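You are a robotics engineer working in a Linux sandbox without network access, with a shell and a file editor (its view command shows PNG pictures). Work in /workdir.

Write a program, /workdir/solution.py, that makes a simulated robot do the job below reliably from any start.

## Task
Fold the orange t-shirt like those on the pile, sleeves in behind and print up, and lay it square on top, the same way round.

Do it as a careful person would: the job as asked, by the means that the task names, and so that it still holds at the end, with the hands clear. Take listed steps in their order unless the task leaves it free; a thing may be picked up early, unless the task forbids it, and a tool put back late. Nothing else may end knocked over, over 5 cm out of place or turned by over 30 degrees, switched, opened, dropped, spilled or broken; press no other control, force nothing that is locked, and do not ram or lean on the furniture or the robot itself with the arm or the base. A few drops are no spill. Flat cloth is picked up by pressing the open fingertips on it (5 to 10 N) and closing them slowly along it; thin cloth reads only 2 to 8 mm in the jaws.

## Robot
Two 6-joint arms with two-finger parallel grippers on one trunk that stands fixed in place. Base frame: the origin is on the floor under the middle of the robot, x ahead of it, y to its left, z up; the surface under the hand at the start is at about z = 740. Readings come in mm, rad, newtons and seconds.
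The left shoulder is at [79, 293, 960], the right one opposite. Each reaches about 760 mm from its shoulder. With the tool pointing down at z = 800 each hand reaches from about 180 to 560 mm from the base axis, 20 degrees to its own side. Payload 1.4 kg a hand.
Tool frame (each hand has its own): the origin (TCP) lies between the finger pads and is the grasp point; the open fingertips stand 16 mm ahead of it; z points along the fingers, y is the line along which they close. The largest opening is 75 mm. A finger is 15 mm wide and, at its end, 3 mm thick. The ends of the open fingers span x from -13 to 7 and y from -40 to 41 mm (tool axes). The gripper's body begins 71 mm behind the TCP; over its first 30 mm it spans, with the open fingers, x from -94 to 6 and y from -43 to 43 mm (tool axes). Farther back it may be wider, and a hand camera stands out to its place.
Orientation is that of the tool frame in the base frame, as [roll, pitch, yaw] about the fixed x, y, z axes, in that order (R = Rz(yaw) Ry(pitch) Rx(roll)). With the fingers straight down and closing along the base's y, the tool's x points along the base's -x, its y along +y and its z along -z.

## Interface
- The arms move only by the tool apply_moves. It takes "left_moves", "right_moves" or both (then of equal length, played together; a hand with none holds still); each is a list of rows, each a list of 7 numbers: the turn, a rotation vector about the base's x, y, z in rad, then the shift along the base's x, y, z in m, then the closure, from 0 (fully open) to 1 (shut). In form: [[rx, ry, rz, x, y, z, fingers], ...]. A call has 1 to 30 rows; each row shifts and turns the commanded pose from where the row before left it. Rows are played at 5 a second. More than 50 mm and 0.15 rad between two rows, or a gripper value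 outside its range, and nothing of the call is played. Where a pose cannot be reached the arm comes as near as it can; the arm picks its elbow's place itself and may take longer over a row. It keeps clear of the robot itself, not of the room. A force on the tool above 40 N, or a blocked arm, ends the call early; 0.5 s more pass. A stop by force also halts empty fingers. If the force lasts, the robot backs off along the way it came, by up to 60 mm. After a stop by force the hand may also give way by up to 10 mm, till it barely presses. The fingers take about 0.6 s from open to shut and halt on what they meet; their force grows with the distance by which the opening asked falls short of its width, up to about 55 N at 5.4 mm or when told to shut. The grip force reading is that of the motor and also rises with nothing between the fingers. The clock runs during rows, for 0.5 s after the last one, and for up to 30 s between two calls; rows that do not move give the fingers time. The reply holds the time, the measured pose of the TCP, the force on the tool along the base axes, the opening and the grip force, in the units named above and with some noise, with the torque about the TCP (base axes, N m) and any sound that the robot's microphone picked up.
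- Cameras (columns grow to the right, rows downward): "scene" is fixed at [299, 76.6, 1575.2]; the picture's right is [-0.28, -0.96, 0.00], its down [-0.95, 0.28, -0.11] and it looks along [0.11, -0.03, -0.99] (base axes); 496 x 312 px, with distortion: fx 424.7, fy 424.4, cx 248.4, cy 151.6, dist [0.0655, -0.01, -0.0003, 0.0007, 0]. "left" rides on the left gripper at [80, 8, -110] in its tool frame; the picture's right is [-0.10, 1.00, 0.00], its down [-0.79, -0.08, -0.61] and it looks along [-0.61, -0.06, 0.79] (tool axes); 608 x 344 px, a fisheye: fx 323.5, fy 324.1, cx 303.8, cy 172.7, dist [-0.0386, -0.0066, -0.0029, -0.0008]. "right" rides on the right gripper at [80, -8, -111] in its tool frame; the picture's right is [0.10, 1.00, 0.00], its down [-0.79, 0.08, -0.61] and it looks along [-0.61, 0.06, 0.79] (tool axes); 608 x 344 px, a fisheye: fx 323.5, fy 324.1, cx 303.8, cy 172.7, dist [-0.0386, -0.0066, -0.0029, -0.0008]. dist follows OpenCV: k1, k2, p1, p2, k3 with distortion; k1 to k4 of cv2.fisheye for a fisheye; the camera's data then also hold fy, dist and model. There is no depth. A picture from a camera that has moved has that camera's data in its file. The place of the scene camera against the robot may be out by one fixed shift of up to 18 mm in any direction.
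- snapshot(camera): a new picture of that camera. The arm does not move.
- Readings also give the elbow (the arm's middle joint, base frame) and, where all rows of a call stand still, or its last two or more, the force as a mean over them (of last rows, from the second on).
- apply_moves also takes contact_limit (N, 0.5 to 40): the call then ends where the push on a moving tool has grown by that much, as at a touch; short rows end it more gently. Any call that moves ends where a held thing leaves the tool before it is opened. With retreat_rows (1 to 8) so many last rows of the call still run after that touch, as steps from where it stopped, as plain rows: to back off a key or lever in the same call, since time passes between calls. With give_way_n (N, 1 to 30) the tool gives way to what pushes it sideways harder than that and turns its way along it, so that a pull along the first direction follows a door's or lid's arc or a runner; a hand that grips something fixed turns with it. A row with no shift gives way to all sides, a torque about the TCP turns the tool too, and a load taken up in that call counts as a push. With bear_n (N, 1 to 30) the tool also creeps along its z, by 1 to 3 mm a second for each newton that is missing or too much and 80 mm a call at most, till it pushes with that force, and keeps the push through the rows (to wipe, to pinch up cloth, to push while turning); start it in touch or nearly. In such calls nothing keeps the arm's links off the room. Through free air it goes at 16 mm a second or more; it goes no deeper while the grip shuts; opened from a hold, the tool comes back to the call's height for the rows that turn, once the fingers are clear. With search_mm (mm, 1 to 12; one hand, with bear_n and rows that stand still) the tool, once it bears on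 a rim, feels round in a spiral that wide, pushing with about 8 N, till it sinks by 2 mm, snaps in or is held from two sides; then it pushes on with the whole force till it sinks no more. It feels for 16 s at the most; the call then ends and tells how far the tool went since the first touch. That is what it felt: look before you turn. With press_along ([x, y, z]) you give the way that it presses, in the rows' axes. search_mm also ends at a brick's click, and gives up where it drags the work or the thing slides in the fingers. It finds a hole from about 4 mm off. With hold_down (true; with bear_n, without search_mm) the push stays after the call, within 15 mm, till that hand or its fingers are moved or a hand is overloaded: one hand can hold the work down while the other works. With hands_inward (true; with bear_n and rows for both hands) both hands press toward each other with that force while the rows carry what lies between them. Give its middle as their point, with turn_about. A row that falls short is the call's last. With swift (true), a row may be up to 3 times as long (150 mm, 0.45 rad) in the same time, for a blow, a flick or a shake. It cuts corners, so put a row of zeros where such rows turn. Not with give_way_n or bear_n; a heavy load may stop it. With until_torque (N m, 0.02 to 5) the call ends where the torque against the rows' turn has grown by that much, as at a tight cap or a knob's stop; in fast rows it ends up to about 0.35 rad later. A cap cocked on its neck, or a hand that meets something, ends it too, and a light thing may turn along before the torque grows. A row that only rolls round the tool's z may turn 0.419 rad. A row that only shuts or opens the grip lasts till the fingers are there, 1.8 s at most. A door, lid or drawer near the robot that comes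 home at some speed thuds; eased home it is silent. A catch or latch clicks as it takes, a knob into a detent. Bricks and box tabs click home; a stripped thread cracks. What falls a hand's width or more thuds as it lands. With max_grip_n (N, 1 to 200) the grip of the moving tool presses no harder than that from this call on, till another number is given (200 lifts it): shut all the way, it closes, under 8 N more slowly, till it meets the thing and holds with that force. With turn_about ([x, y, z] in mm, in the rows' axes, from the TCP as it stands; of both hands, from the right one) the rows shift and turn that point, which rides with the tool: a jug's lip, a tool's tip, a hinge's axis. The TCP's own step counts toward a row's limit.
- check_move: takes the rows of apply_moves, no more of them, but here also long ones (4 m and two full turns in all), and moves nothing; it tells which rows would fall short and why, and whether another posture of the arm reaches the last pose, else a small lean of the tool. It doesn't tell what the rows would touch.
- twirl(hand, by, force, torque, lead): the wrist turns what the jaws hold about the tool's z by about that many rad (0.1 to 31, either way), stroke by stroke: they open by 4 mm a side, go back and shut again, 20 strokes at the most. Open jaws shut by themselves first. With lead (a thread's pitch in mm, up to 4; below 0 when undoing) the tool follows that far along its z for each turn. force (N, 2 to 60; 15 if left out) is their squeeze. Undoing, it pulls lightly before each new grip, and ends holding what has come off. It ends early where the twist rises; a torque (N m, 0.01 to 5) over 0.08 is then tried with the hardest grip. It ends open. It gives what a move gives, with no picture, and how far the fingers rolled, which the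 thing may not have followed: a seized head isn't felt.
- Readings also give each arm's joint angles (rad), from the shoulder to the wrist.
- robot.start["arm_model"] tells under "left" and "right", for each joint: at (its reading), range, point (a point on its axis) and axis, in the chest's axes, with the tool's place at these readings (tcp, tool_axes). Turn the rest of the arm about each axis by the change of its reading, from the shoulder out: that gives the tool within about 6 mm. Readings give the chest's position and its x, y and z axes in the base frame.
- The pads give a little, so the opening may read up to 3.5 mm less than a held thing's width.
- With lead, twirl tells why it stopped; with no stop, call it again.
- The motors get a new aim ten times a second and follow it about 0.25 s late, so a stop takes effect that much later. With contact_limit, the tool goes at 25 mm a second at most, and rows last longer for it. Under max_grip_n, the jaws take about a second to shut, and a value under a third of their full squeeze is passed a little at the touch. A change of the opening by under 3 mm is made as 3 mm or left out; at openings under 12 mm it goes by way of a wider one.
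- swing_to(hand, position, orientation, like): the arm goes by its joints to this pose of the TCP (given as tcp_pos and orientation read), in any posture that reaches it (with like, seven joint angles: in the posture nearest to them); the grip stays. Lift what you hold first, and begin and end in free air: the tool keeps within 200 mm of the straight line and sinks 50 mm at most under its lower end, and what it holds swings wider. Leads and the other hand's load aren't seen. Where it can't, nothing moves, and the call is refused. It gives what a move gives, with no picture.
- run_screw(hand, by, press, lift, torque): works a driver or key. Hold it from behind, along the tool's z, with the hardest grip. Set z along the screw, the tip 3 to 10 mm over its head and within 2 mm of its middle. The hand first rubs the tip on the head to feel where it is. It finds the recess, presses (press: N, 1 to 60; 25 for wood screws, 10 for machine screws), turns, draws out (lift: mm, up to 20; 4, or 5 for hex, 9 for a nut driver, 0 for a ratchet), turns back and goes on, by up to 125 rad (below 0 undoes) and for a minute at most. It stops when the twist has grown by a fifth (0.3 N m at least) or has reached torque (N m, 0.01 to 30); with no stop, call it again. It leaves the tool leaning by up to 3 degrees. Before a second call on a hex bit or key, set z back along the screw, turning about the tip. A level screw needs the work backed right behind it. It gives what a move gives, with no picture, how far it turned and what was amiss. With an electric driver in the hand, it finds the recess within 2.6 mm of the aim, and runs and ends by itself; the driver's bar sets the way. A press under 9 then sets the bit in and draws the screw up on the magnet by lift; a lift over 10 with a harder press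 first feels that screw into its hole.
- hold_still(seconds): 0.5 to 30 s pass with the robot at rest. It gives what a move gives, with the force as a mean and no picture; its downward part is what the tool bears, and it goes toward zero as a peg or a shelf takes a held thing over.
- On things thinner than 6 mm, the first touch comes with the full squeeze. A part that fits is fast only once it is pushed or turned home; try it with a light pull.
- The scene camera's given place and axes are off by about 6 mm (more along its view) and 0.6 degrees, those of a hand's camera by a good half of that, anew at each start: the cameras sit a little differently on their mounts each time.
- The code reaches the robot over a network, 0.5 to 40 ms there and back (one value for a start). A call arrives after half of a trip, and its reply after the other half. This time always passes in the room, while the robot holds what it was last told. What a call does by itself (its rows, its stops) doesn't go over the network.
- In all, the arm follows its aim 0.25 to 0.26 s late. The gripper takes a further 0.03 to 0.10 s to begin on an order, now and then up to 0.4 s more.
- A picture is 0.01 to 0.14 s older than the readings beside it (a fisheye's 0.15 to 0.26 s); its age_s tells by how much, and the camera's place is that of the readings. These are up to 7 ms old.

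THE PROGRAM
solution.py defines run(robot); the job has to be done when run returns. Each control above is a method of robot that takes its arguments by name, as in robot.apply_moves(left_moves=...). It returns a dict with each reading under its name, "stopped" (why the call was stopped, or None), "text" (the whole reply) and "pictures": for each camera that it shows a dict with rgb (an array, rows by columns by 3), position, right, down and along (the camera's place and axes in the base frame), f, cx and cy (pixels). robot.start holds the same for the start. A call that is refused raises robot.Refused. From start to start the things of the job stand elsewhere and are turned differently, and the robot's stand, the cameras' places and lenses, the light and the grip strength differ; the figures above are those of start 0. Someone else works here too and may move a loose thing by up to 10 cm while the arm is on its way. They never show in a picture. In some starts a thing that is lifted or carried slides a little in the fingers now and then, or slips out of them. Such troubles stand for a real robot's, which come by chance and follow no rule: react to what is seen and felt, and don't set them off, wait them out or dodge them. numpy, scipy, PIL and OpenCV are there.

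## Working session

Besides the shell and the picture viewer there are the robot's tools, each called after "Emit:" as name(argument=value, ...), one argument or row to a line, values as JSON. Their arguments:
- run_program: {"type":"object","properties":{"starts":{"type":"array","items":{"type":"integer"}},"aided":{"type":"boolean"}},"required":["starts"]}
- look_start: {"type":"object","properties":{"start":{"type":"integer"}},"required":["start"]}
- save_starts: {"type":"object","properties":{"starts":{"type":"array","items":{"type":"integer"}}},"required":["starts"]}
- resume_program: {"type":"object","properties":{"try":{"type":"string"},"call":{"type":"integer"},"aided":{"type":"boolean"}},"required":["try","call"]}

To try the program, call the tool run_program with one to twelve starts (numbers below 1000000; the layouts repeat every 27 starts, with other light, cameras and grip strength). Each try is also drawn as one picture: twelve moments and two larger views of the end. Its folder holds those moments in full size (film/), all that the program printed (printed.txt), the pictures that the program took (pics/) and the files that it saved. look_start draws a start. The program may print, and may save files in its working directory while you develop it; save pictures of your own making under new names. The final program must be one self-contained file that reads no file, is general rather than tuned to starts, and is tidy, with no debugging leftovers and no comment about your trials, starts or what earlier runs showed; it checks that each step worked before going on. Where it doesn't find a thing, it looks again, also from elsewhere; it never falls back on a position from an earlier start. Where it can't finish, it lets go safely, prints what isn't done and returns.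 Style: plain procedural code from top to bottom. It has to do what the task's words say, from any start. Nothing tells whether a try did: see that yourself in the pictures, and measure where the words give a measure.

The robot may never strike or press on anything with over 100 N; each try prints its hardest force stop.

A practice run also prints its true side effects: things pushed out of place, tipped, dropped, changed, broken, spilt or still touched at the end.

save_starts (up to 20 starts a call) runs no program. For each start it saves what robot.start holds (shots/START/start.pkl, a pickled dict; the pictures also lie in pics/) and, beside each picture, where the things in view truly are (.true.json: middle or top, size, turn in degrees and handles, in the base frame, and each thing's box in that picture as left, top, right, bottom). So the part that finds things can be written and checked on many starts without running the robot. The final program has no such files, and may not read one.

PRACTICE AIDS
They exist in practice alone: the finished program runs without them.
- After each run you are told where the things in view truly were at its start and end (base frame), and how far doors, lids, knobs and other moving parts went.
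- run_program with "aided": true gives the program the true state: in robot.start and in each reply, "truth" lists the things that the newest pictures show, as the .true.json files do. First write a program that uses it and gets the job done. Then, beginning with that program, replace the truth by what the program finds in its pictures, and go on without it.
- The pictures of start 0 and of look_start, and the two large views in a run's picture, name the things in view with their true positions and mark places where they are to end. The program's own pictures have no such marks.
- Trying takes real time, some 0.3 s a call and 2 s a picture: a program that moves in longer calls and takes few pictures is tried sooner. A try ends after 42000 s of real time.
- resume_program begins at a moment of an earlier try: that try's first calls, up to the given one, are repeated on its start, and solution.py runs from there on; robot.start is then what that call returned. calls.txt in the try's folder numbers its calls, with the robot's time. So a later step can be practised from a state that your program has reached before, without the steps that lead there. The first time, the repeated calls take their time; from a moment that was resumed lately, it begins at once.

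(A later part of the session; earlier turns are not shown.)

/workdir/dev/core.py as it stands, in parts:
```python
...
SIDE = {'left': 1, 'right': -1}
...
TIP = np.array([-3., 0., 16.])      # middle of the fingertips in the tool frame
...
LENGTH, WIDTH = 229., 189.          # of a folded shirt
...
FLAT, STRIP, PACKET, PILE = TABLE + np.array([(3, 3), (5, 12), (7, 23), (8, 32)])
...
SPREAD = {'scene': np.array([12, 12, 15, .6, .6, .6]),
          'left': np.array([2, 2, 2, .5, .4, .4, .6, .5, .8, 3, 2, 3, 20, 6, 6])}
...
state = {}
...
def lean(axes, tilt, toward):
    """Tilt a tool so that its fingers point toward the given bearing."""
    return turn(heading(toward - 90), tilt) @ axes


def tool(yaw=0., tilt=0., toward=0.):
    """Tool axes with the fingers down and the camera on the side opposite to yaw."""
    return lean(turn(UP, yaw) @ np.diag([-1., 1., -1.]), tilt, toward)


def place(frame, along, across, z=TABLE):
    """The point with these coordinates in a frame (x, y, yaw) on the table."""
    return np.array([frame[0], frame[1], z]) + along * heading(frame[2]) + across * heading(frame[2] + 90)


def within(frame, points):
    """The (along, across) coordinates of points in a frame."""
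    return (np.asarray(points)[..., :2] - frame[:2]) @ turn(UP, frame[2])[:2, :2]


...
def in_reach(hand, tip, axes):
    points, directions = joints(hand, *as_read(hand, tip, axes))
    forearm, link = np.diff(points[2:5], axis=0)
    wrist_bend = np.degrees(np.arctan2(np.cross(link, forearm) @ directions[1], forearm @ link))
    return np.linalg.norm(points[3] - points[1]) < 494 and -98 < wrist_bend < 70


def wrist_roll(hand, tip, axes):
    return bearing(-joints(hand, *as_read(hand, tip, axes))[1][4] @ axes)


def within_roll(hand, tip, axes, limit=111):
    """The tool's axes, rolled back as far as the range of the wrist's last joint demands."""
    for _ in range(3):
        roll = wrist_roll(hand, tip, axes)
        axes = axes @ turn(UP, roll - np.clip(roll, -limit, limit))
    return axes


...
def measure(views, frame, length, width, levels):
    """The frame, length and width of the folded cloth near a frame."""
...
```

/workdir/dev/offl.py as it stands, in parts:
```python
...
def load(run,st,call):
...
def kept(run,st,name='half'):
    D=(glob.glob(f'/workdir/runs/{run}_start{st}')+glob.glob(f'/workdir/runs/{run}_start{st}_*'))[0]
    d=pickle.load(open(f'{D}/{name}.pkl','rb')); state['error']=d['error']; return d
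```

View /workdir/tmp/m.png

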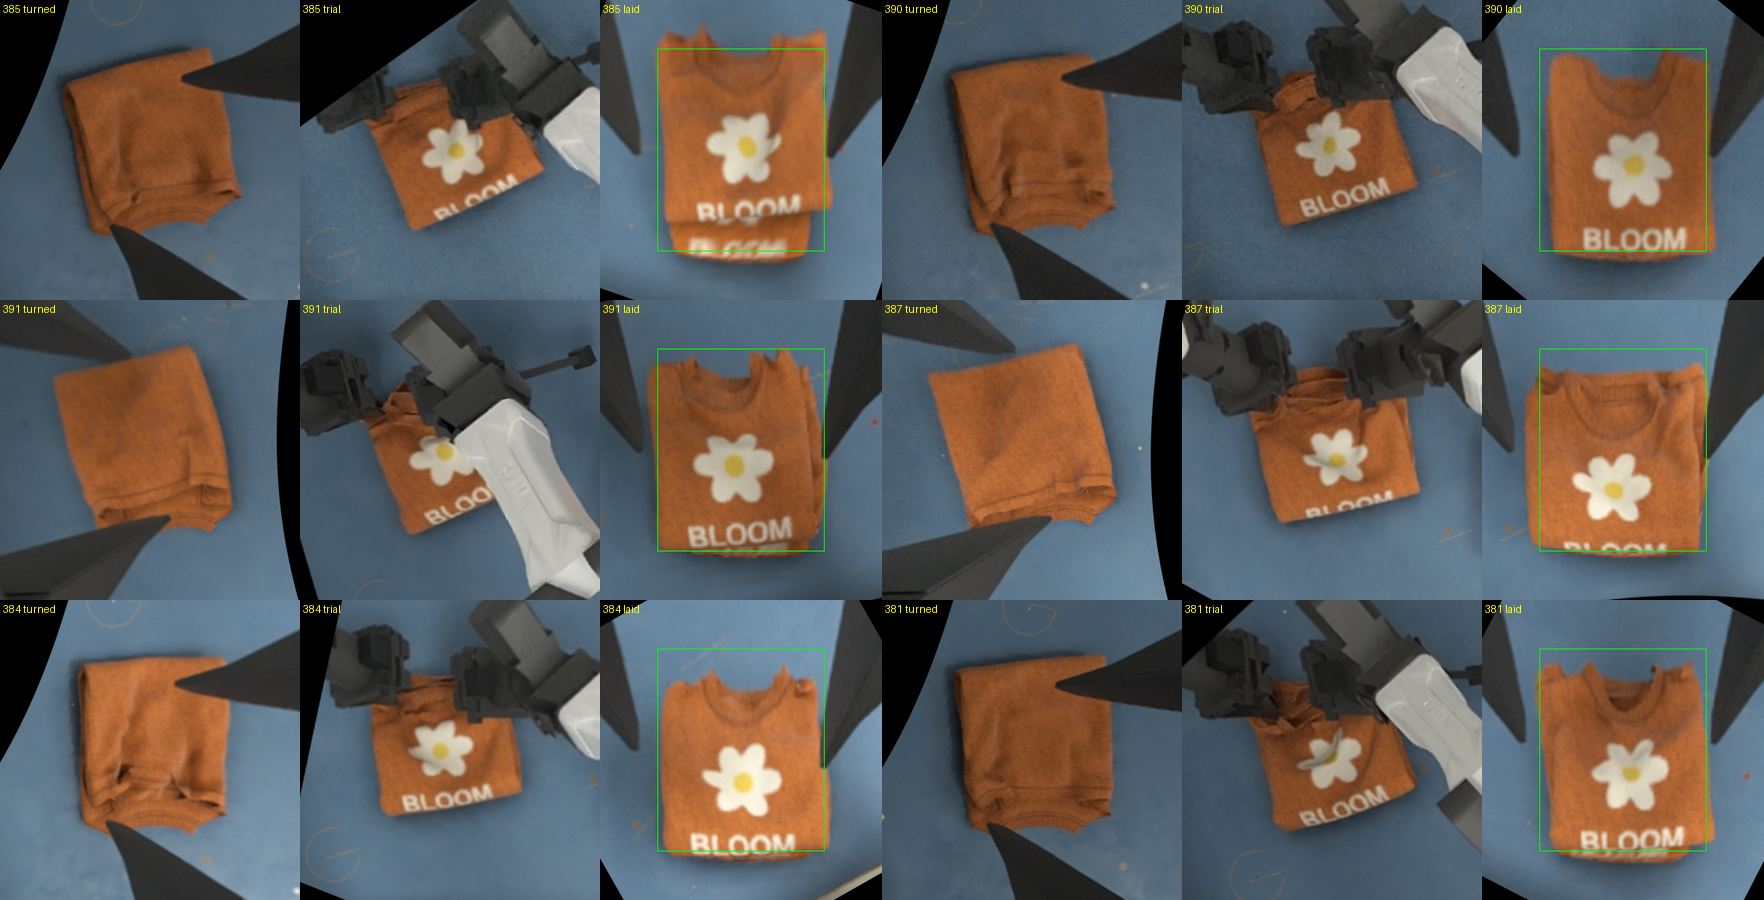

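```bash
cd /workdir/dev; ls; cat layq.py; ls /workdir/runs/044_start385/ /workdir/runs/044_start385/pics | head -150 | tr '\n' ' '; cat /workdir/runs/044_start385/pics/199_scene.json
```

```text
aft.py
big.py
cal1.py
cal2.py
cal3.py
cal4.py
cal5.py
cal6.py
cam.py
cl.py
cl2.py
clz.py
core.py
crop.py
ctraj.py
devhead.py
devtail.py
dry.py
dry8.py
dry9.py
dryr.py
e1.py
e10.py
e11.py
e12.py
e13.py
e14.py
e15.py
e16.py
e17.py
e18.py
e2.py
e3.py
e4.py
e5.py
e6.py
e7.py
e8.py
e9.py
ends.py
fake.py
fit1.py
fitL.py
fitbody.py
fitbody2.py
gap.py
gr.py
grasp.py
grasp_old.py
half.py
hem.py
hem2.py
hem3.py
hem4.py
hemgrip.py
ik.py
kin.py
lay.py
layq.py
lg.sh
lib0.py
lib1.py
main.py
main_norun.py
mk.sh
mkr.sh
mont.py
obs.py
offl.py
old11
old13
old14
old20
old25
old26
old27
old35
old36
old37
old38
old39
old40
old41
pile.py
piles.py
pm.py
res.sh
rhead.py
seq.py
sheet.py
shz.py
sight.py
sq.py
stack.py
steps.py
strips.py
sv.py
t_dark.py
t_fac.py
t_fl.py
t_lean.py
t_len.py
t_low.py
t_pile.py
t_sc.py
t_sight.py
t_sp.py
t_survey.py
t_wb.py
t_x.py
tab.py
tedge.py
tips.py
tr.py
vis.py
zoom.py
import sys,re,ast,glob,numpy as np
np.set_printoptions(precision=0,suppress=True,linewidth=200)
run=sys.argv[1]
for st in sys.argv[2:]:
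    X=open(glob.glob(f'/workdir/runs/{run}_start{st}*')[0]+'/log.txt').read()
    if 'STEP laying' not in X: continue
    pre,post=X.split('STEP laying',1); post=post.split('STEP putting')[0]
    fits=re.findall(r'\npile \[(.*?)\] ([\d.]+)',pre.split('shove')[-1]); m=np.array(max(fits,key=lambda f:float(f[1]))[0].split(),float)
    a=np.radians(m[2]); R=np.array([[np.cos(a),-np.sin(a)],[np.sin(a),np.cos(a)]]); w=lambda p:((np.array(p)[...,:2]-m[:2])@R).round().astype(int).tolist()
    tops=[ast.literal_eval(l[4:]) for l in post.split('\n') if l.startswith('TOP')]
    T=[ast.literal_eval(l) for l in post.split('\n') if l.startswith('{')]
    s=f"{st} {re.search('LAYOUT.*',X)[0][7:]} yaw {m[2]:.0f} top "+' '.join('-' if t is None else str((np.array(w(t['centre']))-[114,0]).tolist())+('' if t['centre'][2]>760 else 'B') for t in tops)
    s+=' '+re.search(r'seen frame (\[.*?\] \S+)',post)[1]
    h=T[1]; low=min(h['corners'],key=lambda c:c[2]); s+=f" hang low {w(low)} z{low[2]:.0f}"
    f=T[-1]; c=sorted(w(f['corners'])); s+=f" | fold {c[0][0]},{c[1][0]} far {c[2][0]},{c[3][0]} neck {w(f['neck'])} hem {[x[0] for x in w(f['own_corners'][:2])]} sides {sorted(x[1] for x in c)} top {f['top_z']:.0f}"
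    print(s)
    if 'TRIAL' in post:
        t=ast.literal_eval(re.search(r'TRIAL (.*)',post)[1]); mm=np.array(re.findall(r'-?\d+\.?\d*',re.findall('MEASURE.*',post)[-1]),float)
        a=np.radians(mm[2]); R2=np.array([[np.cos(a),-np.sin(a)],[np.sin(a),np.cos(a)]]); w2=lambda p:((np.array(p)[...,:2]-mm[:2])@R2).round().astype(int).tolist()
        if t: print('      trial',mm[3:],sorted(w2(t['corners'])),'neck',w2(t['neck']),'pinch',[re.findall(r'\[(.*?)\]',l)[-1] for l in re.findall('pinch (?:left|right).*',post)])
/workdir/runs/044_start385/: calls.txt film film.png final.png half.pkl halfway.pkl halfway.png hang.pkl laid.png log.txt packet.png pics printed.txt seq.png sides.pkl solution.py step1.png step2.png strip.png trial.pkl trial.png turned.pkl turned.png  /workdir/runs/044_start385/pics: 000_left.json 000_left.png 000_right.json 000_right.png 000_scene.json 000_scene.png 001_left.json 001_left.png 002_right.json 002_right.png 004_scene.json 004_scene.png 007_left.json 007_left.png 008_right.json 008_right.png 012_left.json 012_left.png 013_right.json 013_right.png 017_left.json 017_left.png 018_right.json 018_right.png 021_left.json 021_left.png 022_right.json 022_right.png 027_right.json 027_right.png 030_right.json 030_right.png 034_right.json 034_right.png 037_right.json 037_right.png 039_scene.json 039_scene.png 043_scene.json 043_scene.png 044_right.json 044_right.png 059_scene.json 059_scene.png 060_scene.json 060_scene.png 064_scene.json 064_scene.png 065_left.json 065_left.png 079_scene.json 079_scene.png 083_left.json 083_left.png 085_scene.json 085_scene.png 090_scene.json 090_scene.png 091_left.json 091_left.png 092_right.json 092_right.png 103_left.json 103_left.png 104_right.json 104_right.png 111_left.json 111_left.png 114_scene.json 114_scene.png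 127_left.json 127_left.png 129_scene.json 129_scene.png 141_left.json 141_left.png 144_scene.json 144_scene.png 147_right.json 147_right.png 150_right.json 150_right.png 153_right.json 153_right.png 156_right.json 156_right.png 171_left.json 171_left.png 172_right.json 172_right.png 178_right.json 178_right.png 181_right.json 181_right.png 186_left.json 186_left.png 188_scene.json 188_scene.png 192_scene.json 192_scene.png 193_left.json 193_left.png 194_right.json 194_right.png 198_left.json 198_left.png 199_right.json 199_right.png 204_left.json 204_left.png 205_right.json 205_right.png 208_left.json 208_left.png 209_right.json 209_right.png 212_left.json 212_left.png 213_right.json 213_right.png 217_left.json 217_left.png 218_right.json 218_right.png cat: /workdir/runs/044_start385/pics/199_scene.json: No such file or directory
```

```bash
cd /workdir/dev; cat offl.py; cat t_sc.py | head -30; cat /workdir/runs/044_start385/pics/192_scene.json; grep -l TRIAL /workdir/runs/*/log.txt | wc -l
```

```text
import glob,json,numpy as np,cv2,sys,pickle
for f in ('devhead.py','core.py','grasp.py'): exec(open('/workdir/dev/'+f).read())
def log(*a): print(*a)
def load(run,st,call):
    D=(glob.glob(f'/workdir/runs/{run}_start{st}')+glob.glob(f'/workdir/runs/{run}_start{st}_*'))[0]
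    calls=[int(l.split()[0]) for l in open(D+'/calls.txt') if 'snapshot' in l]; pics=[p for p in sorted(glob.glob(D+'/pics/*.png')) if '/000_' not in p]
    calls=calls[len(calls)-len(pics):]; f=pics[calls.index(call) if call>0 else call]
    v=json.load(open(f[:-4]+'.json')); v['rgb']=cv2.imread(f)[...,::-1].copy(); v['camera']=cam=f[:-4].split('_')[-1]; state['tints']={cam:[]}; v['rgb']=balanced(cam,v['rgb']); v['axes']=np.array([v['right'],v['down'],v['along']]).T; v['position']=np.array(v['position'])
    px,o=cloth_edges(v['rgb']); v['edge'],v['next']=rays(v,px),rays(v,px+o[:,::-1]*[-1,1])
    if cam in SIDE:
        s=SIDE[cam]; M=np.array([[-.1*s,1,0],[-.79,-.08*s,-.61],[-.61,-.06*s,.79]]).T; U,_,V=np.linalg.svd(v['axes']@M.T); R=U@V
        v['posture']=joints(cam,v['position']-R@[80,8*s,-110]+R@TIP,R)
    return v
def kept(run,st,name='half'):
    D=(glob.glob(f'/workdir/runs/{run}_start{st}')+glob.glob(f'/workdir/runs/{run}_start{st}_*'))[0]
    d=pickle.load(open(f'{D}/{name}.pkl','rb')); state['error']=d['error']; return d
exec(open('offl.py').read()); import re
for st in (0,6,7,9,10):
    kept('011',st,'sides'); L=open(f'/workdir/runs/011_start{st}/log.txt').read(); f=np.array([float(x) for x in re.search(r'survey \[(.*?)\]',L).group(1).split()])
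    calls=[int(l.split()[0]) for l in open(f'/workdir/runs/011_start{st}/calls.txt') if 'snapshot' in l]
    vs=[load('011',st,c) for c in calls[:20]]; sc=[v for v in vs if v['camera']=='scene']
    print(st,f,'scene0 fit',fit_outline(sc[:1],SHIRT,f,gates=(25,12,8))[0],'scene2',fit_outline(sc[2:3],SHIRT,f,gates=(25,12,8))[0],state['error']['scene'])
    for name,v in (('scene',sc[:1]),('hands',vs[3:11])):
        p,n,t=map(np.concatenate,zip(*(edge_points(x,f) for x in v))); g,a,fc=nearest_sides(p,n,SHIRT); d=((p-a)*fc).sum(1); ok=(g<15)&(t>0)
        print('   ',name,[ (k,round(float(np.median(d[m])),1)) for k in range(16) for m in [ok&(a==SHIRT[k]).all(1)] if m.sum()>3])
{"position": [287.4, -56.4, 1575.5], "right": [0.5791, -0.8152, 0.0], "down": [-0.8085, -0.5743, -0.1285], "along": [0.1048, 0.0744, -0.9917], "f": 424.7, "cx": 248.4, "cy": 151.6, "fy": 424.4, "dist": [0.0655, -0.01, -0.0003, 0.0007, 0], "model": "radial", "age_s": 0.085}36
```

```bash
cd /workdir/dev; cat > t_trial.py <<'EOF'
exec(open('offl.py').read()); import re,ast,os
def log(*a): pass
for D in sorted(glob.glob('/workdir/runs/04[014]_start*')):
    run,st=re.search(r'(\d+)_start(\d+)',D).groups(); X=open(D+'/log.txt').read()
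    if 'TRIAL {' not in X or not os.path.exists(D+'/trial.pkl'): continue
    d=kept(run,st,'trial'); post=X.split('STEP laying')[-1]
    if 'TRIAL {' not in post: continue
    t=ast.literal_eval(re.search(r'TRIAL (.*)',post)[1]); trial=np.array(re.search(r'\npinch \[(.*?)\]',post)[1].split(),float)
    calls=[l for l in open(D+'/calls.txt') if 'snapshot' in l and 'scene' in l and int(l.split()[0])<=d['n']]
    v=load(run,st,int(calls[-1].split()[0]))
    out=f'{run} {st} true in trial frame {sorted(within(trial,np.array(t["corners"])).round().astype(int).tolist())[:2]}'
    for L in (219,165,130):
        try:
            f,l,w=measure([v],np.r_[place(trial,25,0)[:2],trial[2]],L,WIDTH,PACKET)
            c=sorted(within(f,np.array(t['corners'])).round().astype(int).tolist())[:2]; c.sort(key=lambda p:p[1])
            out+=f' | {c} w{w:.0f}'
        except Trouble: out+=' | none'
    print(out)
EOF
python3 t_trial.py
```

```text
Traceback (most recent call last):
  File "/workdir/dev/t_trial.py", line 10, in <module>
    v=load(run,st,int(calls[-1].split()[0]))
                      ~~~~~^^^^
IndexError: list index out of range
```

```bash
cd /workdir/dev; sed -n 185,200p /workdir/runs/044_start385/calls.txt | cut -c1-200; grep -c snapshot /workdir/runs/044_start385/calls.txt; ls /workdir/runs/044_start385/pics/*.png | wc -l
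```

```text
185 231.6 s apply_moves
186 232.6 s hold_still
187 232.6 s snapshot
188 232.7 s snapshot
189 235.8 s apply_moves
190 239.3 s apply_moves
191 240.3 s hold_still
192 240.3 s snapshot
193 240.4 s snapshot
194 243.0 s apply_moves
195 244.4 s apply_moves
196 245.5 s hold_still
197 245.5 s snapshot
198 245.7 s snapshot
199 245.7 s snapshot
200 249.6 s apply_moves
76
79
```

```bash
cd /workdir/dev; python3 - <<'EOF'
s=open('t_trial.py').read()
s=s.replace("""    calls=[l for l in open(D+'/calls.txt') if 'snapshot' in l and 'scene' in l and int(l.split()[0])<=d['n']]
    v=load(run,st,int(calls[-1].split()[0]))
""","""    v=load(run,st,d['n']-2); assert v['camera']=='scene'
""")
open('t_trial.py','w').write(s)
EOF
python3 t_trial.py
```

```text
040 324 true in trial frame [[43, 87], [48, -103]] | [[5, -94], [1, 96]] w195 | [[5, -94], [1, 96]] w195 | [[5, -95], [0, 95]] w194
040 325 true in trial frame [[32, -70], [59, 118]] | [[5, -95], [7, 94]] w189 | [[5, -95], [7, 94]] w189 | [[5, -95], [7, 95]] w189
040 327 true in trial frame [[35, 90], [41, -99]] | [[-7, -93], [-9, 96]] w183 | [[-6, -93], [-9, 95]] w183 | [[-7, -93], [-9, 96]] w185
040 328 true in trial frame [[19, -99], [30, 93]] | [[2, -99], [-1, 93]] w192 | [[2, -99], [-1, 92]] w192 | [[1, -98], [0, 93]] w194
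040 330 true in trial frame [[28, -81], [32, 108]] | [[-6, -85], [-11, 104]] w186 | [[-6, -85], [-11, 104]] w186 | [[-6, -86], [-12, 103]] w188
040 331 true in trial frame [[47, -92], [76, 83]] | [[14, -82], [29, 96]] w189 | [[-59, -20], [63, 110]] w186 | [[26, -92], [23, 86]] w186
040 332 true in trial frame [[46, 85], [47, -104]] | [[1, -100], [3, 89]] w197 | [[1, -98], [3, 91]] w200 | [[1, -98], [3, 92]] w200
040 333 true in trial frame [[53, -102], [56, 99]] | [[2, -97], [2, 105]] w202 | [[2, -97], [2, 105]] w202 | [[3, -99], [1, 103]] w199
040 334 true in trial frame [[60, 91], [70, -98]] | [[12, -93], [12, 97]] w198 | [[12, -92], [12, 97]] w194 | [[12, -92], [12, 97]] w194
040 335 true in trial frame [[40, -69], [58, 120]] | [[7, -88], [2, 102]] w183 | [[7, -87], [2, 102]] w185 | [[8, -89], [1, 101]] w188
040 336 true in trial frame [[43, 83], [56, -105]] | [[-1, -94], [-1, 95]] w186 | [[-1, -94], [-1, 95]] w186 | [[-1, -94], [-1, 95]] w186
040 337 true in trial frame [[50, 80], [63, -110]] | [[7, -98], [4, 92]] w195 | [[7, -98], [4, 92]] w195 | [[7, -99], [3, 91]] w193
041 351 true in trial frame [[38, -84], [45, 104]] | [[8, -90], [6, 98]] w197 | [[8, -91], [5, 97]] w196 | [[8, -92], [5, 97]] w193
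041 352 true in trial frame [[50, -100], [61, 85]] | [[3, -91], [18, 93]] w194 | [[3, -90], [18, 94]] w198 | [[4, -90], [17, 94]] w198
041 354 true in trial frame [[30, -93], [31, 96]] | [[-2, -91], [-4, 98]] w178 | [[-3, -91], [-4, 98]] w178 | [[0, -92], [-4, 97]] w180
041 355 true in trial frame [[37, 101], [62, -82]] | [[33, -94], [2, 88]] w192 | [[33, -96], [3, 86]] w197 | [[34, -98], [1, 84]] w201
041 357 true in trial frame [[29, 77], [59, -100]] | [[2, -88], [-6, 90]] w180 | [[1, -89], [-6, 90]] w180 | [[2, -89], [-6, 89]] w181
041 358 true in trial frame [[56, -95], [59, 96]] | [[8, -96], [6, 95]] w189 | [[9, -97], [6, 94]] w190 | [[8, -96], [6, 95]] w191
041 359 true in trial frame [[54, 82], [67, -104]] | [[8, -95], [2, 92]] w187 | [[8, -94], [2, 93]] w185 | [[8, -94], [2, 93]] w185
041 360 true in trial frame [[46, 86], [56, -103]] | [[6, -95], [7, 94]] w199 | [[7, -95], [7, 94]] w199 | [[8, -96], [6, 92]] w196
041 361 true in trial frame [[34, -81], [37, 97]] | [[6, -94], [1, 84]] w183 | [[6, -95], [1, 84]] w181 | [[6, -95], [1, 84]] w181
041 362 true in trial frame [[63, 121], [70, -73]] | [[47, -99], [7, 91]] w193 | [[43, -99], [10, 92]] w199 | [[39, -97], [13, 95]] w199
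041 363 true in trial frame [[58, 97], [69, -64]] | [[32, -74], [-1, 84]] w171 | [[27, -72], [4, 88]] w173 | [[32, -75], [-1, 83]] w172
041 364 true in trial frame [[46, 79], [67, -109]] | [[14, -97], [9, 92]] w178 | [[14, -97], [7, 92]] w182 | [[14, -97], [7, 91]] w184
044 378 true in trial frame [[56, -81], [58, 97]] | [[6, -88], [8, 90]] w169 | [[7, -88], [8, 90]] w172 | [[7, -88], [8, 90]] w172
044 379 true in trial frame [[26, 72], [67, -113]] | [[6, -92], [4, 98]] w180 | [[6, -94], [3, 96]] w184 | [[6, -94], [3, 96]] w185
044 381 true in trial frame [[37, 76], [75, -108]] | [[15, -91], [11, 97]] w184 | [[8, -93], [7, 95]] w178 | [[13, -93], [12, 95]] w180
044 382 true in trial frame [[45, 84], [57, -106]] | [[3, -97], [-4, 93]] w180 | [[3, -97], [-4, 93]] w181 | [[3, -97], [-4, 93]] w185
044 384 true in trial frame [[33, 86], [61, -91]] | [[-7, -86], [-15, 92]] w181 | [[-10, -87], [-21, 91]] w183 | [[-10, -87], [-21, 91]] w183
044 385 true in trial frame [[33, 74], [71, -112]] | [[48, -91], [38, 99]] w189 | [[-2, -90], [-8, 100]] w188 | [[-3, -89], [-8, 101]] w189
044 386 true in trial frame [[49, 81], [64, -107]] | [[-1, -98], [-1, 91]] w181 | [[-1, -98], [-1, 91]] w181 | [[-1, -97], [-1, 92]] w182
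044 387 true in trial frame [[56, -105], [58, 86]] | [[0, -96], [2, 96]] w202 | [[1, -98], [2, 94]] w200 | [[1, -99], [2, 93]] w198
044 388 true in trial frame [[59, -114], [83, 80]] | [[115, -125], [-4, -57]] w189 | [[105, -122], [-15, -58]] w218 | [[106, -138], [-5, -58]] w210
044 389 true in trial frame [[24, 38], [75, -114]] | [[2, -83], [-5, 77]] w160 | [[-8, -95], [28, 76]] w197 | [[-11, -95], [31, 75]] w201
044 390 true in trial frame [[38, 81], [65, -105]] | [[1, -93], [-2, 95]] w178 | [[2, -93], [-2, 95]] w179 | [[1, -92], [-2, 96]] w180
044 391 true in trial frame [[43, 73], [72, -104]] | [[16, -87], [9, 92]] w189 | [[20, -87], [11, 91]] w190 | [[4, -85], [6, 81]] w188
```

```bash
cd /workdir/dev; cat > crp.py <<'EOF'
import sys,re,numpy as np
run=sys.argv[1]
for st in sys.argv[2:]:
    X=open(f'/workdir/runs/{run}_start{st}/log.txt').read(); post=X.split('STEP laying')[1].split('\npinch')[0]
    m=np.array(re.findall(r'-?\d+\.?\d*',re.search('MEASURE.*',post)[0]),float); a=np.radians(m[2]+180); R=np.array([[np.cos(a),-np.sin(a)],[np.sin(a),np.cos(a)]])
    print(st,re.search('LAYOUT.*',X)[0],'L,W',m[3:],[x.split('held ')[1] for x in re.findall('held .*',post)][:2])
    on=False; p0={}
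    for l in post.split('\n'):
        if not l.startswith(' c'):
            if 'stop' in l: print('     ',l[:100])
            continue
        nm=l.split()[1]; on=on or nm=='touch_down'
        if not on: continue
        s=f'   {l.split()[0]:5} {nm:10}'; d={}
        for h,p,e,re_,t,op in re.findall(r'\|(\w) \[(.*?)\] e=\[(.*?)\] re=(\d+) tilt=(\d+) op=(\S+)',l):
            p=np.array(p.split(),float); e=np.array(e.split(),float); q=(p[:2]-m[:2])@R; e2=e[:2]@R
            d[h]=f' {h}: {q[0]+m[3]:4.0f} {q[1]:4.0f} z{p[2]:.0f} e {e2[0]:3.0f} {e2[1]:3.0f} t{t} o{op:5}'
        print(s+d.get('l',' '*41)+d.get('r',''))
EOF
python3 crp.py 044 385 378 382 386 387 389 390
```

```text
385 LAYOUT 7 49 L,W [224. 196.] ['left [ 69. -30.] 8.1', 'right [59. 36.] 8.4']
   c172  touch_down l:    2   77 z763 e   2  -0 t49 o53.9  r:    1  -67 z765 e  -1  -1 t50 o55.5 
   c173  touch_down l:    5   76 z763 e   3  -1 t50 o53.6  r:    2  -66 z764 e   2   1 t51 o55.5 
   c176  creep      l:   12   74 z763 e  -7   1 t49 o53.6  r:   15  -61 z765 e  -2   3 t51 o55.5 
   c177  creep      l:   22   72 z762 e  -4  -1 t48 o53.6  r:   27  -60 z764 e  -1   0 t51 o55.5 
   c178  creep      l:   37   67 z762 e   2  -4 t49 o53.6  r:   42  -63 z764 e   0  -3 t50 o55.5 
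   c179  creep      l:   53   65 z765 e   1  -3 t49 o53.9  r:   53  -62 z765 e   3  -3 t51 o55.5 
   c182  clasp      l:   77   75 z752 e  14   1 t51 o8.1   r:   61  -59 z755 e  -2  13 t51 o8.4  
378 LAYOUT 0 49 L,W [222. 179.] ['left [ 58. -44.] 9.0', 'right [53. 33.] 7.9']
   c161  touch_down l:    2   59 z768 e   2   1 t49 o54.4  r:    9  -68 z776 e   3   1 t52 o54.0 
   c162  touch_down l:    3   60 z768 e   1  -0 t49 o54.4  r:   11  -67 z771 e   1   2 t52 o54.0 
   c163  touch_down l:    3   60 z768 e   0   0 t50 o54.4  r:   11  -66 z768 e   0   1 t52 o54.0 
   c166  creep      l:    9   64 z768 e  -8   6 t49 o54.4  r:   21  -61 z769 e  -3   1 t53 o54.0 
   c167  creep      l:   32   65 z775 e   8   4 t49 o54.7  r:   32  -60 z763 e  -3  -1 t52 o53.6 
   c168  creep      l:   50   62 z775 e   5   3 t50 o54.7  r:   48  -63 z762 e   3  -4 t51 o53.3 
   c169  creep      l:   60   54 z775 e   0   1 t51 o54.7 
   c172  clasp      l:   68   42 z759 e  -1 -17 t51 o9.0   r:   51  -62 z747 e -14  19 t51 o7.9  
382 LAYOUT 4 49 L,W [224. 189.] ['left [ 59. -30.] 6.8', 'right [58. 41.] 8.5']
   c191  touch_down l:    2   68 z767 e   5  -3 t50 o54.1  r:   -1  -59 z766 e   1  -1 t48 o54.7 
   c192  touch_down l:    5   65 z767 e   4  -2 t52 o54.1  r:    1  -59 z766 e   2  -0 t48 o54.4 
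   c195  creep      l:   18   65 z766 e  -2   1 t52 o53.7  r:   12  -60 z765 e  -3  -4 t47 o54.7 
   c196  creep      l:   31   66 z766 e  -1   1 t52 o53.7  r:   25  -60 z766 e   0  -4 t47 o54.7 
   c197  creep      l:   46   67 z766 e   1   3 t52 o53.7  r:   39  -59 z766 e   1  -4 t46 o54.7 
   c198  creep      l:   56   72 z766 e   4   8 t51 o53.7  r:   49  -57 z765 e   0  -7 t46 o54.7 
   c201  clasp      l:   65   69 z748 e  -3 -12 t51 o6.8   r:   63  -42 z756 e   2  24 t50 o8.5  
386 LAYOUT 8 49 L,W [228. 189.] ['left [ 60. -27.] 8.4', 'right [61. 39.] 8.0']
   c185  touch_down l:   -1   61 z770 e   4  -3 t51 o53.6  r:    5  -63 z771 e   0   0 t49 o54.3 
   c188  creep      l:    8   61 z769 e  -4   1 t50 o53.6  r:   14  -62 z770 e  -5  -3 t47 o54.7 
   c189  creep      l:   23   62 z769 e   0   2 t50 o53.6  r:   28  -62 z770 e   0  -4 t47 o54.7 
   c190  creep      l:   38   64 z769 e   2   4 t50 o53.6  r:   42  -61 z771 e   2  -5 t47 o54.7 
   c191  creep      l:   52   68 z769 e   2   9 t50 o53.6  r:   57  -61 z771 e   4 -10 t46 o54.3 
   c194  clasp      l:   64   67 z754 e   0  -9 t49 o8.4   r:   68  -46 z759 e   1  23 t50 o8.0  
387 LAYOUT 9 49 L,W [215. 197.] ['left [ 64. -35.] 8.5', 'right [62. 34.] 8.2']
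   c161  touch_down l:    1   79 z764 e   2  -0 t49 o53.6  r:   -6  -60 z760 e   1   2 t49 o53.9 
   c162  touch_down l:    3   78 z764 e   2  -0 t49 o53.6  r:   -4  -59 z760 e   2   1 t50 o53.9 
   c165  creep      l:    8   77 z764 e  -9   1 t48 o53.6  r:    9  -54 z759 e  -0   3 t50 o53.9 
   c166  creep      l:   30   74 z772 e   9  -2 t49 o53.7  r:   23  -54 z760 e  -0  -2 t50 o53.7 
   c167  creep      l:   46   73 z767 e   2   3 t50 o53.7  r:   35  -53 z759 e  -3  -1 t49 o53.7 
   c168  creep      l:   60   74 z766 e   5   4 t50 o53.6  r:   46  -52 z758 e  -0  -1 t48 o53.7 
   c171  clasp      l:   71   72 z751 e   0 -11 t51 o8.5   r:   60  -54 z745 e   4   7 t50 o8.2  
389 LAYOUT 11 49 L,W [213. 172.] ['left [66. -1.] 6.2', 'right [66. -2.] 6.4']
   c181  touch_down l:   -4   60 z774 e   2   0 t49 o55.0  r:   -4  -57 z769 e   1  -0 t47 o53.3 
   c184  creep      l:    8   64 z774 e  -2   8 t48 o54.9  r:    7  -54 z769 e  -1  -6 t47 o53.3 
   c185  creep      l:   21   68 z774 e   0   9 t48 o54.9  r:   20  -53 z768 e   2  -8 t46 o53.4 
   c186  creep      l:   33   72 z775 e   1  12 t47 o54.9  r:   31  -53 z769 e   3 -11 t46 o53.4 
   c187  creep      l:   41   77 z774 e  -0  16 t46 o54.7  r:   41  -50 z769 e   5 -12 t45 o53.8 
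   c188  creep      l:   41   81 z775 e   7   2 t46 o55.1  r:   44  -59 z769 e   9  -3 t47 o54.0 
         !! stopped in row 3 (right hand): the arm was blocked (hand on the other arm); the commanded pose
   c189  creep      l:   46   82 z773 e   1  15 t46 o55.0  r:   47  -59 z768 e   5 -14 t47 o53.8 
   c190  creep      l:   51   81 z775 e   3  13 t47 o55.1  r:   52  -60 z768 e   7 -15 t47 o53.7 
   c191  creep      l:   54   78 z776 e   3  11 t47 o54.9  r:   55  -61 z769 e   7 -14 t47 o53.4 
   c192  creep                                               r:   57  -58 z768 e   6 -11 t47 o53.7 
   c193  creep                                               r:   55  -60 z768 e   6   3 t49 o53.0 
   c194  creep      l:   52   83 z774 e   0  16 t46 o55.2  r:   56  -58 z768 e   5 -12 t49 o53.4 
   c197  clasp      l:   69   84 z779 e   6  -9 t48 o6.2   r:   61  -62 z755 e  -6   6 t49 o6.4  
390 LAYOUT 12 56 L,W [225. 184.] ['left [ 69. -34.] 8.6', 'right [55. 33.] 8.6']
   c163  touch_down l:   -3   70 z764 e   2  -0 t57 o48.8  r:   -8  -58 z769 e  -2  -2 t57 o49.1 
   c164  touch_down l:    1   69 z764 e   3  -0 t58 o48.8  r:   -6  -59 z763 e   2  -0 t58 o48.8 
   c165  touch_down l:    3   69 z764 e   2  -0 t59 o48.8  r:   -4  -58 z763 e   3   1 t59 o48.8 
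   c168  creep      l:   12   68 z764 e  -5   2 t59 o48.4  r:    9  -59 z763 e  -1  -2 t59 o48.8 
   c169  creep      l:   24   66 z763 e  -3   1 t59 o48.4  r:   23  -58 z763 e  -0  -1 t59 o48.8 
   c170  creep      l:   37   64 z763 e  -1   0 t58 o48.8  r:   38  -58 z762 e   1  -2 t59 o48.8 
   c171  creep      l:   47   57 z763 e  -3  -4 t58 o48.4 
   c174  clasp      l:   76   60 z750 e  14  -4 t59 o8.6   r:   51  -57 z750 e  -6  14 t59 o8.6  
```

```bash
cd /workdir/dev; python3 crp.py 044 381 388 391 379 384; grep -h -A3 -B3 "stopped" /workdir/runs/044_start391/log.txt | cut -c1-220 | head -40
```

```text
381 LAYOUT 3 56 L,W [227. 188.] ['left [ 64. -31.] 3.4', 'right [66. 20.] 8.2']
   c169  touch_down l:    2   65 z768 e   3  -0 t56 o48.8  r:    4  -59 z771 e   1   1 t57 o50.9 
   c170  touch_down l:    3   65 z768 e   1  -0 t57 o48.8  r:    4  -58 z771 e   1   1 t58 o50.9 
   c173  creep      l:   10   65 z769 e  -7   3 t57 o48.8  r:   15  -53 z771 e  -4   0 t57 o50.9 
   c174  creep      l:   17   66 z770 e  -7   4 t57 o49.0  r:   27  -53 z773 e  -1  -4 t58 o50.9 
         !! stopped in row 3 (left hand): the force on the tool passed its limit at 40 N (the readings are
   c175  creep      l:   28   67 z768 e  -3   4 t57 o48.8  r:   37  -51 z772 e  -2  -4 t57 o50.9 
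   c176  creep      l:   38   70 z768 e  -3   8 t57 o48.9  r:   49  -49 z771 e   3  -5 t57 o50.9 
   c177  creep      l:   52   62 z770 e   3   1 t57 o48.9 
   c180  clasp      l:   75   59 z767 e   9 -10 t59 o3.4   r:   69  -58 z758 e  -2   5 t58 o8.2  
   c183  clasp      l:   70   50 z775 e  -7  -2 t56 o50.1 
   c184  touch_down l:   72   50 z772 e   2  -0 t57 o50.2 
   c187  clasp      l:   91   52 z772 e   7  -5 t60 o3.8  
   c190  clasp      l:   87   51 z778 e  -6   6 t57 o49.8 
   c191  touch_down l:   89   52 z777 e   2  -0 t58 o49.6 
   c194  clasp      l:  100   54 z761 e  -1  -3 t58 o4.3  
388 LAYOUT 10 56 L,W [230. 193.] ['left [ 57. -33.] 6.8', 'right [58. 34.] 2.9']
   c160  touch_down l:    6   77 z767 e  -1   0 t56 o50.8  r:   -8  -63 z762 e   0   2 t56 o50.0 
   c161  touch_down l:    8   77 z767 e   2  -0 t58 o50.6  r:   -5  -61 z761 e   2   1 t57 o49.9 
   c164  creep      l:   17   76 z767 e  -5   0 t57 o50.6  r:    4  -56 z761 e  -4   3 t57 o49.9 
   c165  creep      l:   29   75 z769 e  -3   2 t57 o50.9  r:   15  -53 z763 e  -3   4 t56 o50.0 
         !! stopped in row 3 (right hand): the force on the tool passed its limit at 40 N (the readings ar
   c166  creep      l:   38   77 z768 e  -4   4 t58 o50.8  r:   25  -50 z762 e  -4   4 t57 o49.9 
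   c167  creep      l:   56   70 z768 e   5  -2 t58 o50.8  r:   39  -50 z762 e   1   4 t57 o50.0 
   c170  clasp      l:   71   70 z751 e   1  -7 t59 o6.8   r:   57  -55 z746 e   5   2 t59 o2.9  
   c173  clasp                                               r:   63  -52 z765 e   3  -4 t59 o49.9 
   c174  touch_down                                          r:   62  -53 z763 e   0   0 t59 o49.9 
   c177  clasp                                               r:   75  -54 z746 e  -1   5 t60 o4.0  
   c180  clasp                                               r:   80  -52 z765 e   2  -5 t60 o49.8 
   c181  touch_down                                          r:   80  -52 z763 e  -1   0 t60 o49.8 
   c184  clasp                                               r:   92  -54 z746 e  -2   5 t60 o4.4  
391 LAYOUT 13 56 L,W [226. 188.] ['left [ 60. -31.] 7.3', 'right [65. 14.] 7.7']
   c173  touch_down l:   -1   72 z768 e   2  -0 t56 o49.7  r:   -5  -55 z768 e   1   1 t56 o49.7 
   c174  touch_down l:    2   72 z768 e   2   0 t57 o49.7  r:   -2  -54 z768 e   2   1 t57 o49.3 
   c177  creep      l:   10   74 z769 e  -5   4 t57 o50.0  r:   10  -54 z770 e  -1  -6 t57 o49.7 
         !! stopped in row 3 (right hand): the force on the tool passed its limit at 40 N (the readings ar
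   c178  creep      l:   18   73 z768 e  -6   2 t58 o49.7  r:   22  -48 z769 e   1  -1 t58 o49.7 
   c179  creep      l:   28   72 z768 e  -4   3 t57 o49.7  r:   35  -46 z769 e   1  -4 t57 o49.7 
   c180  creep      l:   37   73 z769 e  -3   5 t57 o50.0  r:   48  -50 z770 e   4 -12 t57 o49.7 
         !! stopped in row 3 (left hand): the force on the tool passed its limit at 40 N (the readings are
   c181  creep      l:   43   69 z768 e  -6   4 t57 o49.7 
   c182  creep      l:   50   63 z768 e  -4   1 t57 o49.3 
   c183  creep      l:   51   61 z768 e   8  -3 t57 o49.7 
   c186  clasp      l:   69   65 z758 e   5  -3 t58 o7.3   r:   64  -57 z759 e  -3  12 t58 o7.7  
379 LAYOUT 1 56 L,W [238. 191.] ['left [ 66. -27.] 2.7', 'right [62. 29.] 8.4']
   c171  touch_down l:    2   65 z774 e   6  -3 t58 o51.6  r:    3  -57 z771 e   3  -1 t56 o50.4 
   c174  creep      l:   15   66 z774 e  -1   2 t58 o51.3  r:   15  -58 z771 e  -3  -4 t56 o50.4 
   c175  creep      l:   29   67 z773 e   0   3 t58 o51.3  r:   27  -58 z771 e  -1  -5 t55 o50.4 
   c176  creep      l:   46   69 z773 e   3   6 t58 o51.3  r:   42  -58 z771 e   3  -7 t55 o50.4 
   c177  creep      l:   56   74 z773 e   4  13 t59 o51.3  r:   54  -55 z771 e   4  -9 t54 o50.4 
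   c180  clasp      l:   72   68 z767 e   3 -12 t60 o2.7   r:   69  -50 z757 e   1  12 t56 o8.4  
   c183  clasp      l:   67   59 z773 e  -9  -3 t56 o49.8 
   c184  touch_down l:   69   57 z772 e   3  -1 t58 o49.8 
   c187  clasp      l:   87   60 z774 e   4  -4 t60 o2.4  
   c190  clasp      l:   79   60 z773 e -11   7 t55 o50.4 
   c191  touch_down l:   80   59 z771 e   1  -0 t56 o50.4 
   c194  clasp      l:   96   57 z767 e   3  -8 t58 o3.9  
384 LAYOUT 6 56 L,W [226. 186.] ['left [ 64. -42.] 7.6', 'right [62. 19.] 8.3']
   c199  touch_down l:    4   63 z769 e   2  -0 t57 o50.0  r:   -5  -67 z764 e  -2  -3 t56 o49.0 
   c200  touch_down l:    7   64 z770 e   3   1 t58 o49.9  r:   -3  -68 z761 e   1  -0 t57 o49.0 
   c201  touch_down l:    9   64 z770 e   2  -0 t59 o49.9  r:   -1  -68 z761 e   3   1 t58 o48.8 
   c204  creep      l:   18   68 z770 e  -5   6 t59 o49.7  r:   11  -64 z761 e  -2   0 t58 o49.0 
   c205  creep      l:   29   68 z770 e  -2   6 t58 o49.9  r:   25  -62 z760 e  -0  -1 t58 o48.8 
   c206  creep      l:   39   67 z770 e  -3   5 t57 o49.9  r:   39  -61 z760 e  -0  -2 t58 o48.8 
   c207  creep      l:   40   66 z770 e  10  -2 t57 o50.0 
   c208  creep      l:   46   60 z770 e  -5   2 t57 o50.0 
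   c209  creep      l:   53   54 z770 e  -1  -2 t57 o49.9 
   c212  clasp      l:   73   46 z763 e   6 -13 t59 o7.6   r:   59  -73 z745 e  -4   7 t58 o8.3  
   creep left 0 0 [-7.8, 1.4, 9.3]
   creep right 0 0 [-4.7, -9.5, 7.9]
 c177 creep t=226/1678 |l [493 270 769] e=[-6  3  1] re=0 tilt=57 op=50.0 |r [524 145 770] e=[ 0 -6  2] re=1 tilt=57 op=49.7
   !! stopped in row 3 (right hand): the force on the tool passed its limit at 40 N (the readings are from after the stop) (hand on the other arm); the commanded pose is now the measured one
   creep left 8 0 [0.5, -0.2, -1.3]
   creep right 11 0 [2.0, 1.1, 0.4]
 c178 creep t=227/1712 |l [501 271 768] e=[-6  1 -1] re=0 tilt=58 op=49.7 |r [535 154 769] e=[ 1 -1 -1] re=1 tilt=58 op=49.7
--
   creep left 26 10 [-8.4, 2.1, 3.8]
   creep right 38 1 [-7.6, -8.8, 5.3]
 c180 creep t=230/1786 |l [520 275 769] e=[-4  4  1] re=1 tilt=57 op=50.0 |r [560 159 770] e=[  7 -11   2] re=2 tilt=57 op=49.7
   !! stopped in row 3 (left hand): the force on the tool passed its limit at 40 N (the readings are from after the stop); the commanded pose is now the measured one
   creep left 35 0 [0.5, 0.3, -0.6]
   creep right 48 0 [3.2, 3.2, -0.5]
 c181 creep t=231/1818 |l [526 273 768] e=[-7  2 -1] re=0 tilt=57 op=49.7
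```

```bash
cd /workdir/dev; cat > t_low2.py <<'EOF'
exec(open('devhead.py').read()); exec(open('core.py').read())
state['error']={n:np.zeros(len(s)) for n,s in SPREAD.items()}
box_=np.array([(x,y,z) for x in(-94,6) for y in(-43,43) for z in(-71,-101)],float)
J=54
def P(side,away,T,S,pitch):
    toward=away-T*side; inward=toward-90*side
    return lean(tool(inward,S,inward),pitch,toward)
for T,S,pitch in ((31,0,49),(28,0,56),(40,0,52),(0,26,50),(0,26,55),(12,20,50),(16,16,50),(20,16,50),(24,12,50),(20,16,46),(30,8,50),(12,24,48)):
    a=P(1,0,T,S,pitch); y=a[:,1]*np.sign(a[2,1]); tip=J/2*y
    pts=tip+(box_-TIP)@a.T; cam=tip+(np.array([80,0,-110])-TIP)@a.T
    tw=np.degrees(np.arctan2(a[0,0],a[0,2]))
    s=f'T{T} S{S} P{pitch}: upper {np.round(J*y)} inner(from lower finger) {-pts[:,1].min():.0f} bodylow {pts[:,2].min():.0f} cam {np.round(cam)} xtilt {np.degrees(np.arcsin(a[2,0])):.0f} tilt {np.degrees(np.arccos(-a[2,2])):.0f} jam {a[0,2]/-a[2,2]:.2f} slope {np.degrees(np.arctan2(y[0],y[2])):.0f} twist {tw:.0f}'
    for hand,side in SIDE.items():
        ok=[];rolls=[]
        for dx,dy,da in [(0,0,0)]+[(x,y_,d) for x,y_ in((25,0),(-25,0),(0,25),(0,-25)) for d in(-10,10)]:
            away=9+da; fr=np.r_[606+dx,238+dy,away]; a=P(side,away,T,S,pitch)
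            tips=[place(fr,-100+d,side*67,758) for d in(0,60)]
            rolls.append(wrist_roll(hand,tips[0],a)); a=within_roll(hand,tips[0],a)
            ok.append(''.join('.' if in_reach(hand,t,a) else 'X' for t in tips))
        s+=f' | {hand[0]} roll {rolls[0]:.0f} ({min(rolls):.0f},{max(rolls):.0f}) '+' '.join(ok)
    print(s)
EOF
python3 t_low2.py
```

```text
T31 S0 P49: upper [ 30. -18.  41.] inner(from lower finger) 68 bodylow 45 cam [-24. 111. 103.] xtilt 0 tilt 49 jam 0.99 slope 37 twist 39 | l roll -105 (-123,-89) .. .. .. .. .. .. .. .. .. | r roll 83 (71,94) .. .X .X .. .. .X .X .. ..
T28 S0 P56: upper [ 27. -14.  45.] inner(from lower finger) 65 bodylow 35 cam [-40. 115.  93.] xtilt -0 tilt 56 jam 1.31 slope 31 twist 33 | l roll -101 (-117,-87) .. .. .. .. .. .. .. .. .. | r roll 82 (71,91) .. .X .. .. .. .X .. .. ..
T40 S0 P52: upper [ 25. -21.  43.] inner(from lower finger) 53 bodylow 41 cam [-10. 117.  99.] xtilt 0 tilt 52 jam 0.98 slope 31 twist 47 | l roll -114 (-135,-98) .. .. .. .. .. .. .. .. .. | r roll 90 (80,101) .. .. .X .. .. .X .X .. ..
T0 S26 P50: upper [35.  0. 41.] inner(from lower finger) 44 bodylow 35 cam [-42. 130.  70.] xtilt -16 tilt 55 jam 1.19 slope 40 twist 26 | l roll -85 (-102,-71) .. .. .. .. .. .. .. .. .. | r roll 65 (54,75) .. .X .X .. .. .X .X .. ..
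T0 S26 P55: upper [31.  0. 44.] inner(from lower finger) 44 bodylow 29 cam [-47. 130.  66.] xtilt -15 tilt 59 jam 1.43 slope 35 twist 26 | l roll -85 (-101,-72) .. .. .. .. .. .. .. .. .. | r roll 67 (57,76) .. .X .. .. .. .X .. .. ..
T12 S20 P50: upper [34. -7. 41.] inner(from lower finger) 46 bodylow 38 cam [-25. 129.  79.] xtilt -13 tilt 53 jam 1.05 slope 39 twist 36 | l roll -95 (-114,-79) .. .. .. .. .. .. .. .. .. | r roll 72 (62,83) .. .X .X .. .. .X .X .. ..
T16 S16 P50: upper [ 33. -10.  41.] inner(from lower finger) 50 bodylow 40 cam [-24. 126.  84.] xtilt -10 tilt 52 jam 1.02 slope 39 twist 37 | l roll -97 (-116,-81) .. .. .. .. .. .. .. .. .. | r roll 75 (64,85) .. .X .X .. .. .X .X .. ..
T20 S16 P50: upper [ 33. -12.  41.] inner(from lower finger) 47 bodylow 40 cam [-15. 127.  84.] xtilt -10 tilt 52 jam 0.97 slope 38 twist 41 | l roll -102 (-121,-85) .. .. .. .. .. .. .. .. .. | r roll 78 (67,89) .. .X .X .. .. .X .X .. ..
T24 S12 P50: upper [ 32. -14.  41.] inner(from lower finger) 51 bodylow 41 cam [-15. 124.  89.] xtilt -8 tilt 51 jam 0.95 slope 37 twist 42 | l roll -104 (-124,-87) .. .. .. .. .. .. .. .. .. | r roll 80 (69,91) .. .X .X .. .. .X .X .. ..
T20 S16 P46: upper [ 35. -13.  39.] inner(from lower finger) 50 bodylow 45 cam [-10. 125.  88.] xtilt -11 tilt 48 jam 0.83 slope 42 twist 43 | l roll -102 (-122,-85) .. .. .. .. .. .. .. .. .. | r roll 77 (66,89) .. .X .X .. .. .X .X .. ..
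T30 S8 P50: upper [ 30. -17.  41.] inner(from lower finger) 52 bodylow 42 cam [-10. 121.  93.] xtilt -5 tilt 50 jam 0.92 slope 36 twist 45 | l roll -108 (-128,-91) .. .. .. .. .. .. .. .. .. | r roll 84 (73,95) .. .X .X .. .. .X .X .. ..
T12 S24 P48: upper [35. -8. 40.] inner(from lower finger) 38 bodylow 39 cam [-15. 133.  74.] xtilt -16 tilt 52 jam 0.95 slope 41 twist 40 | l roll -97 (-117,-80) .. .. .. .. .. .. .. .. .. | r roll 73 (62,84) .. .X .X .. .. .X .X .. ..
```

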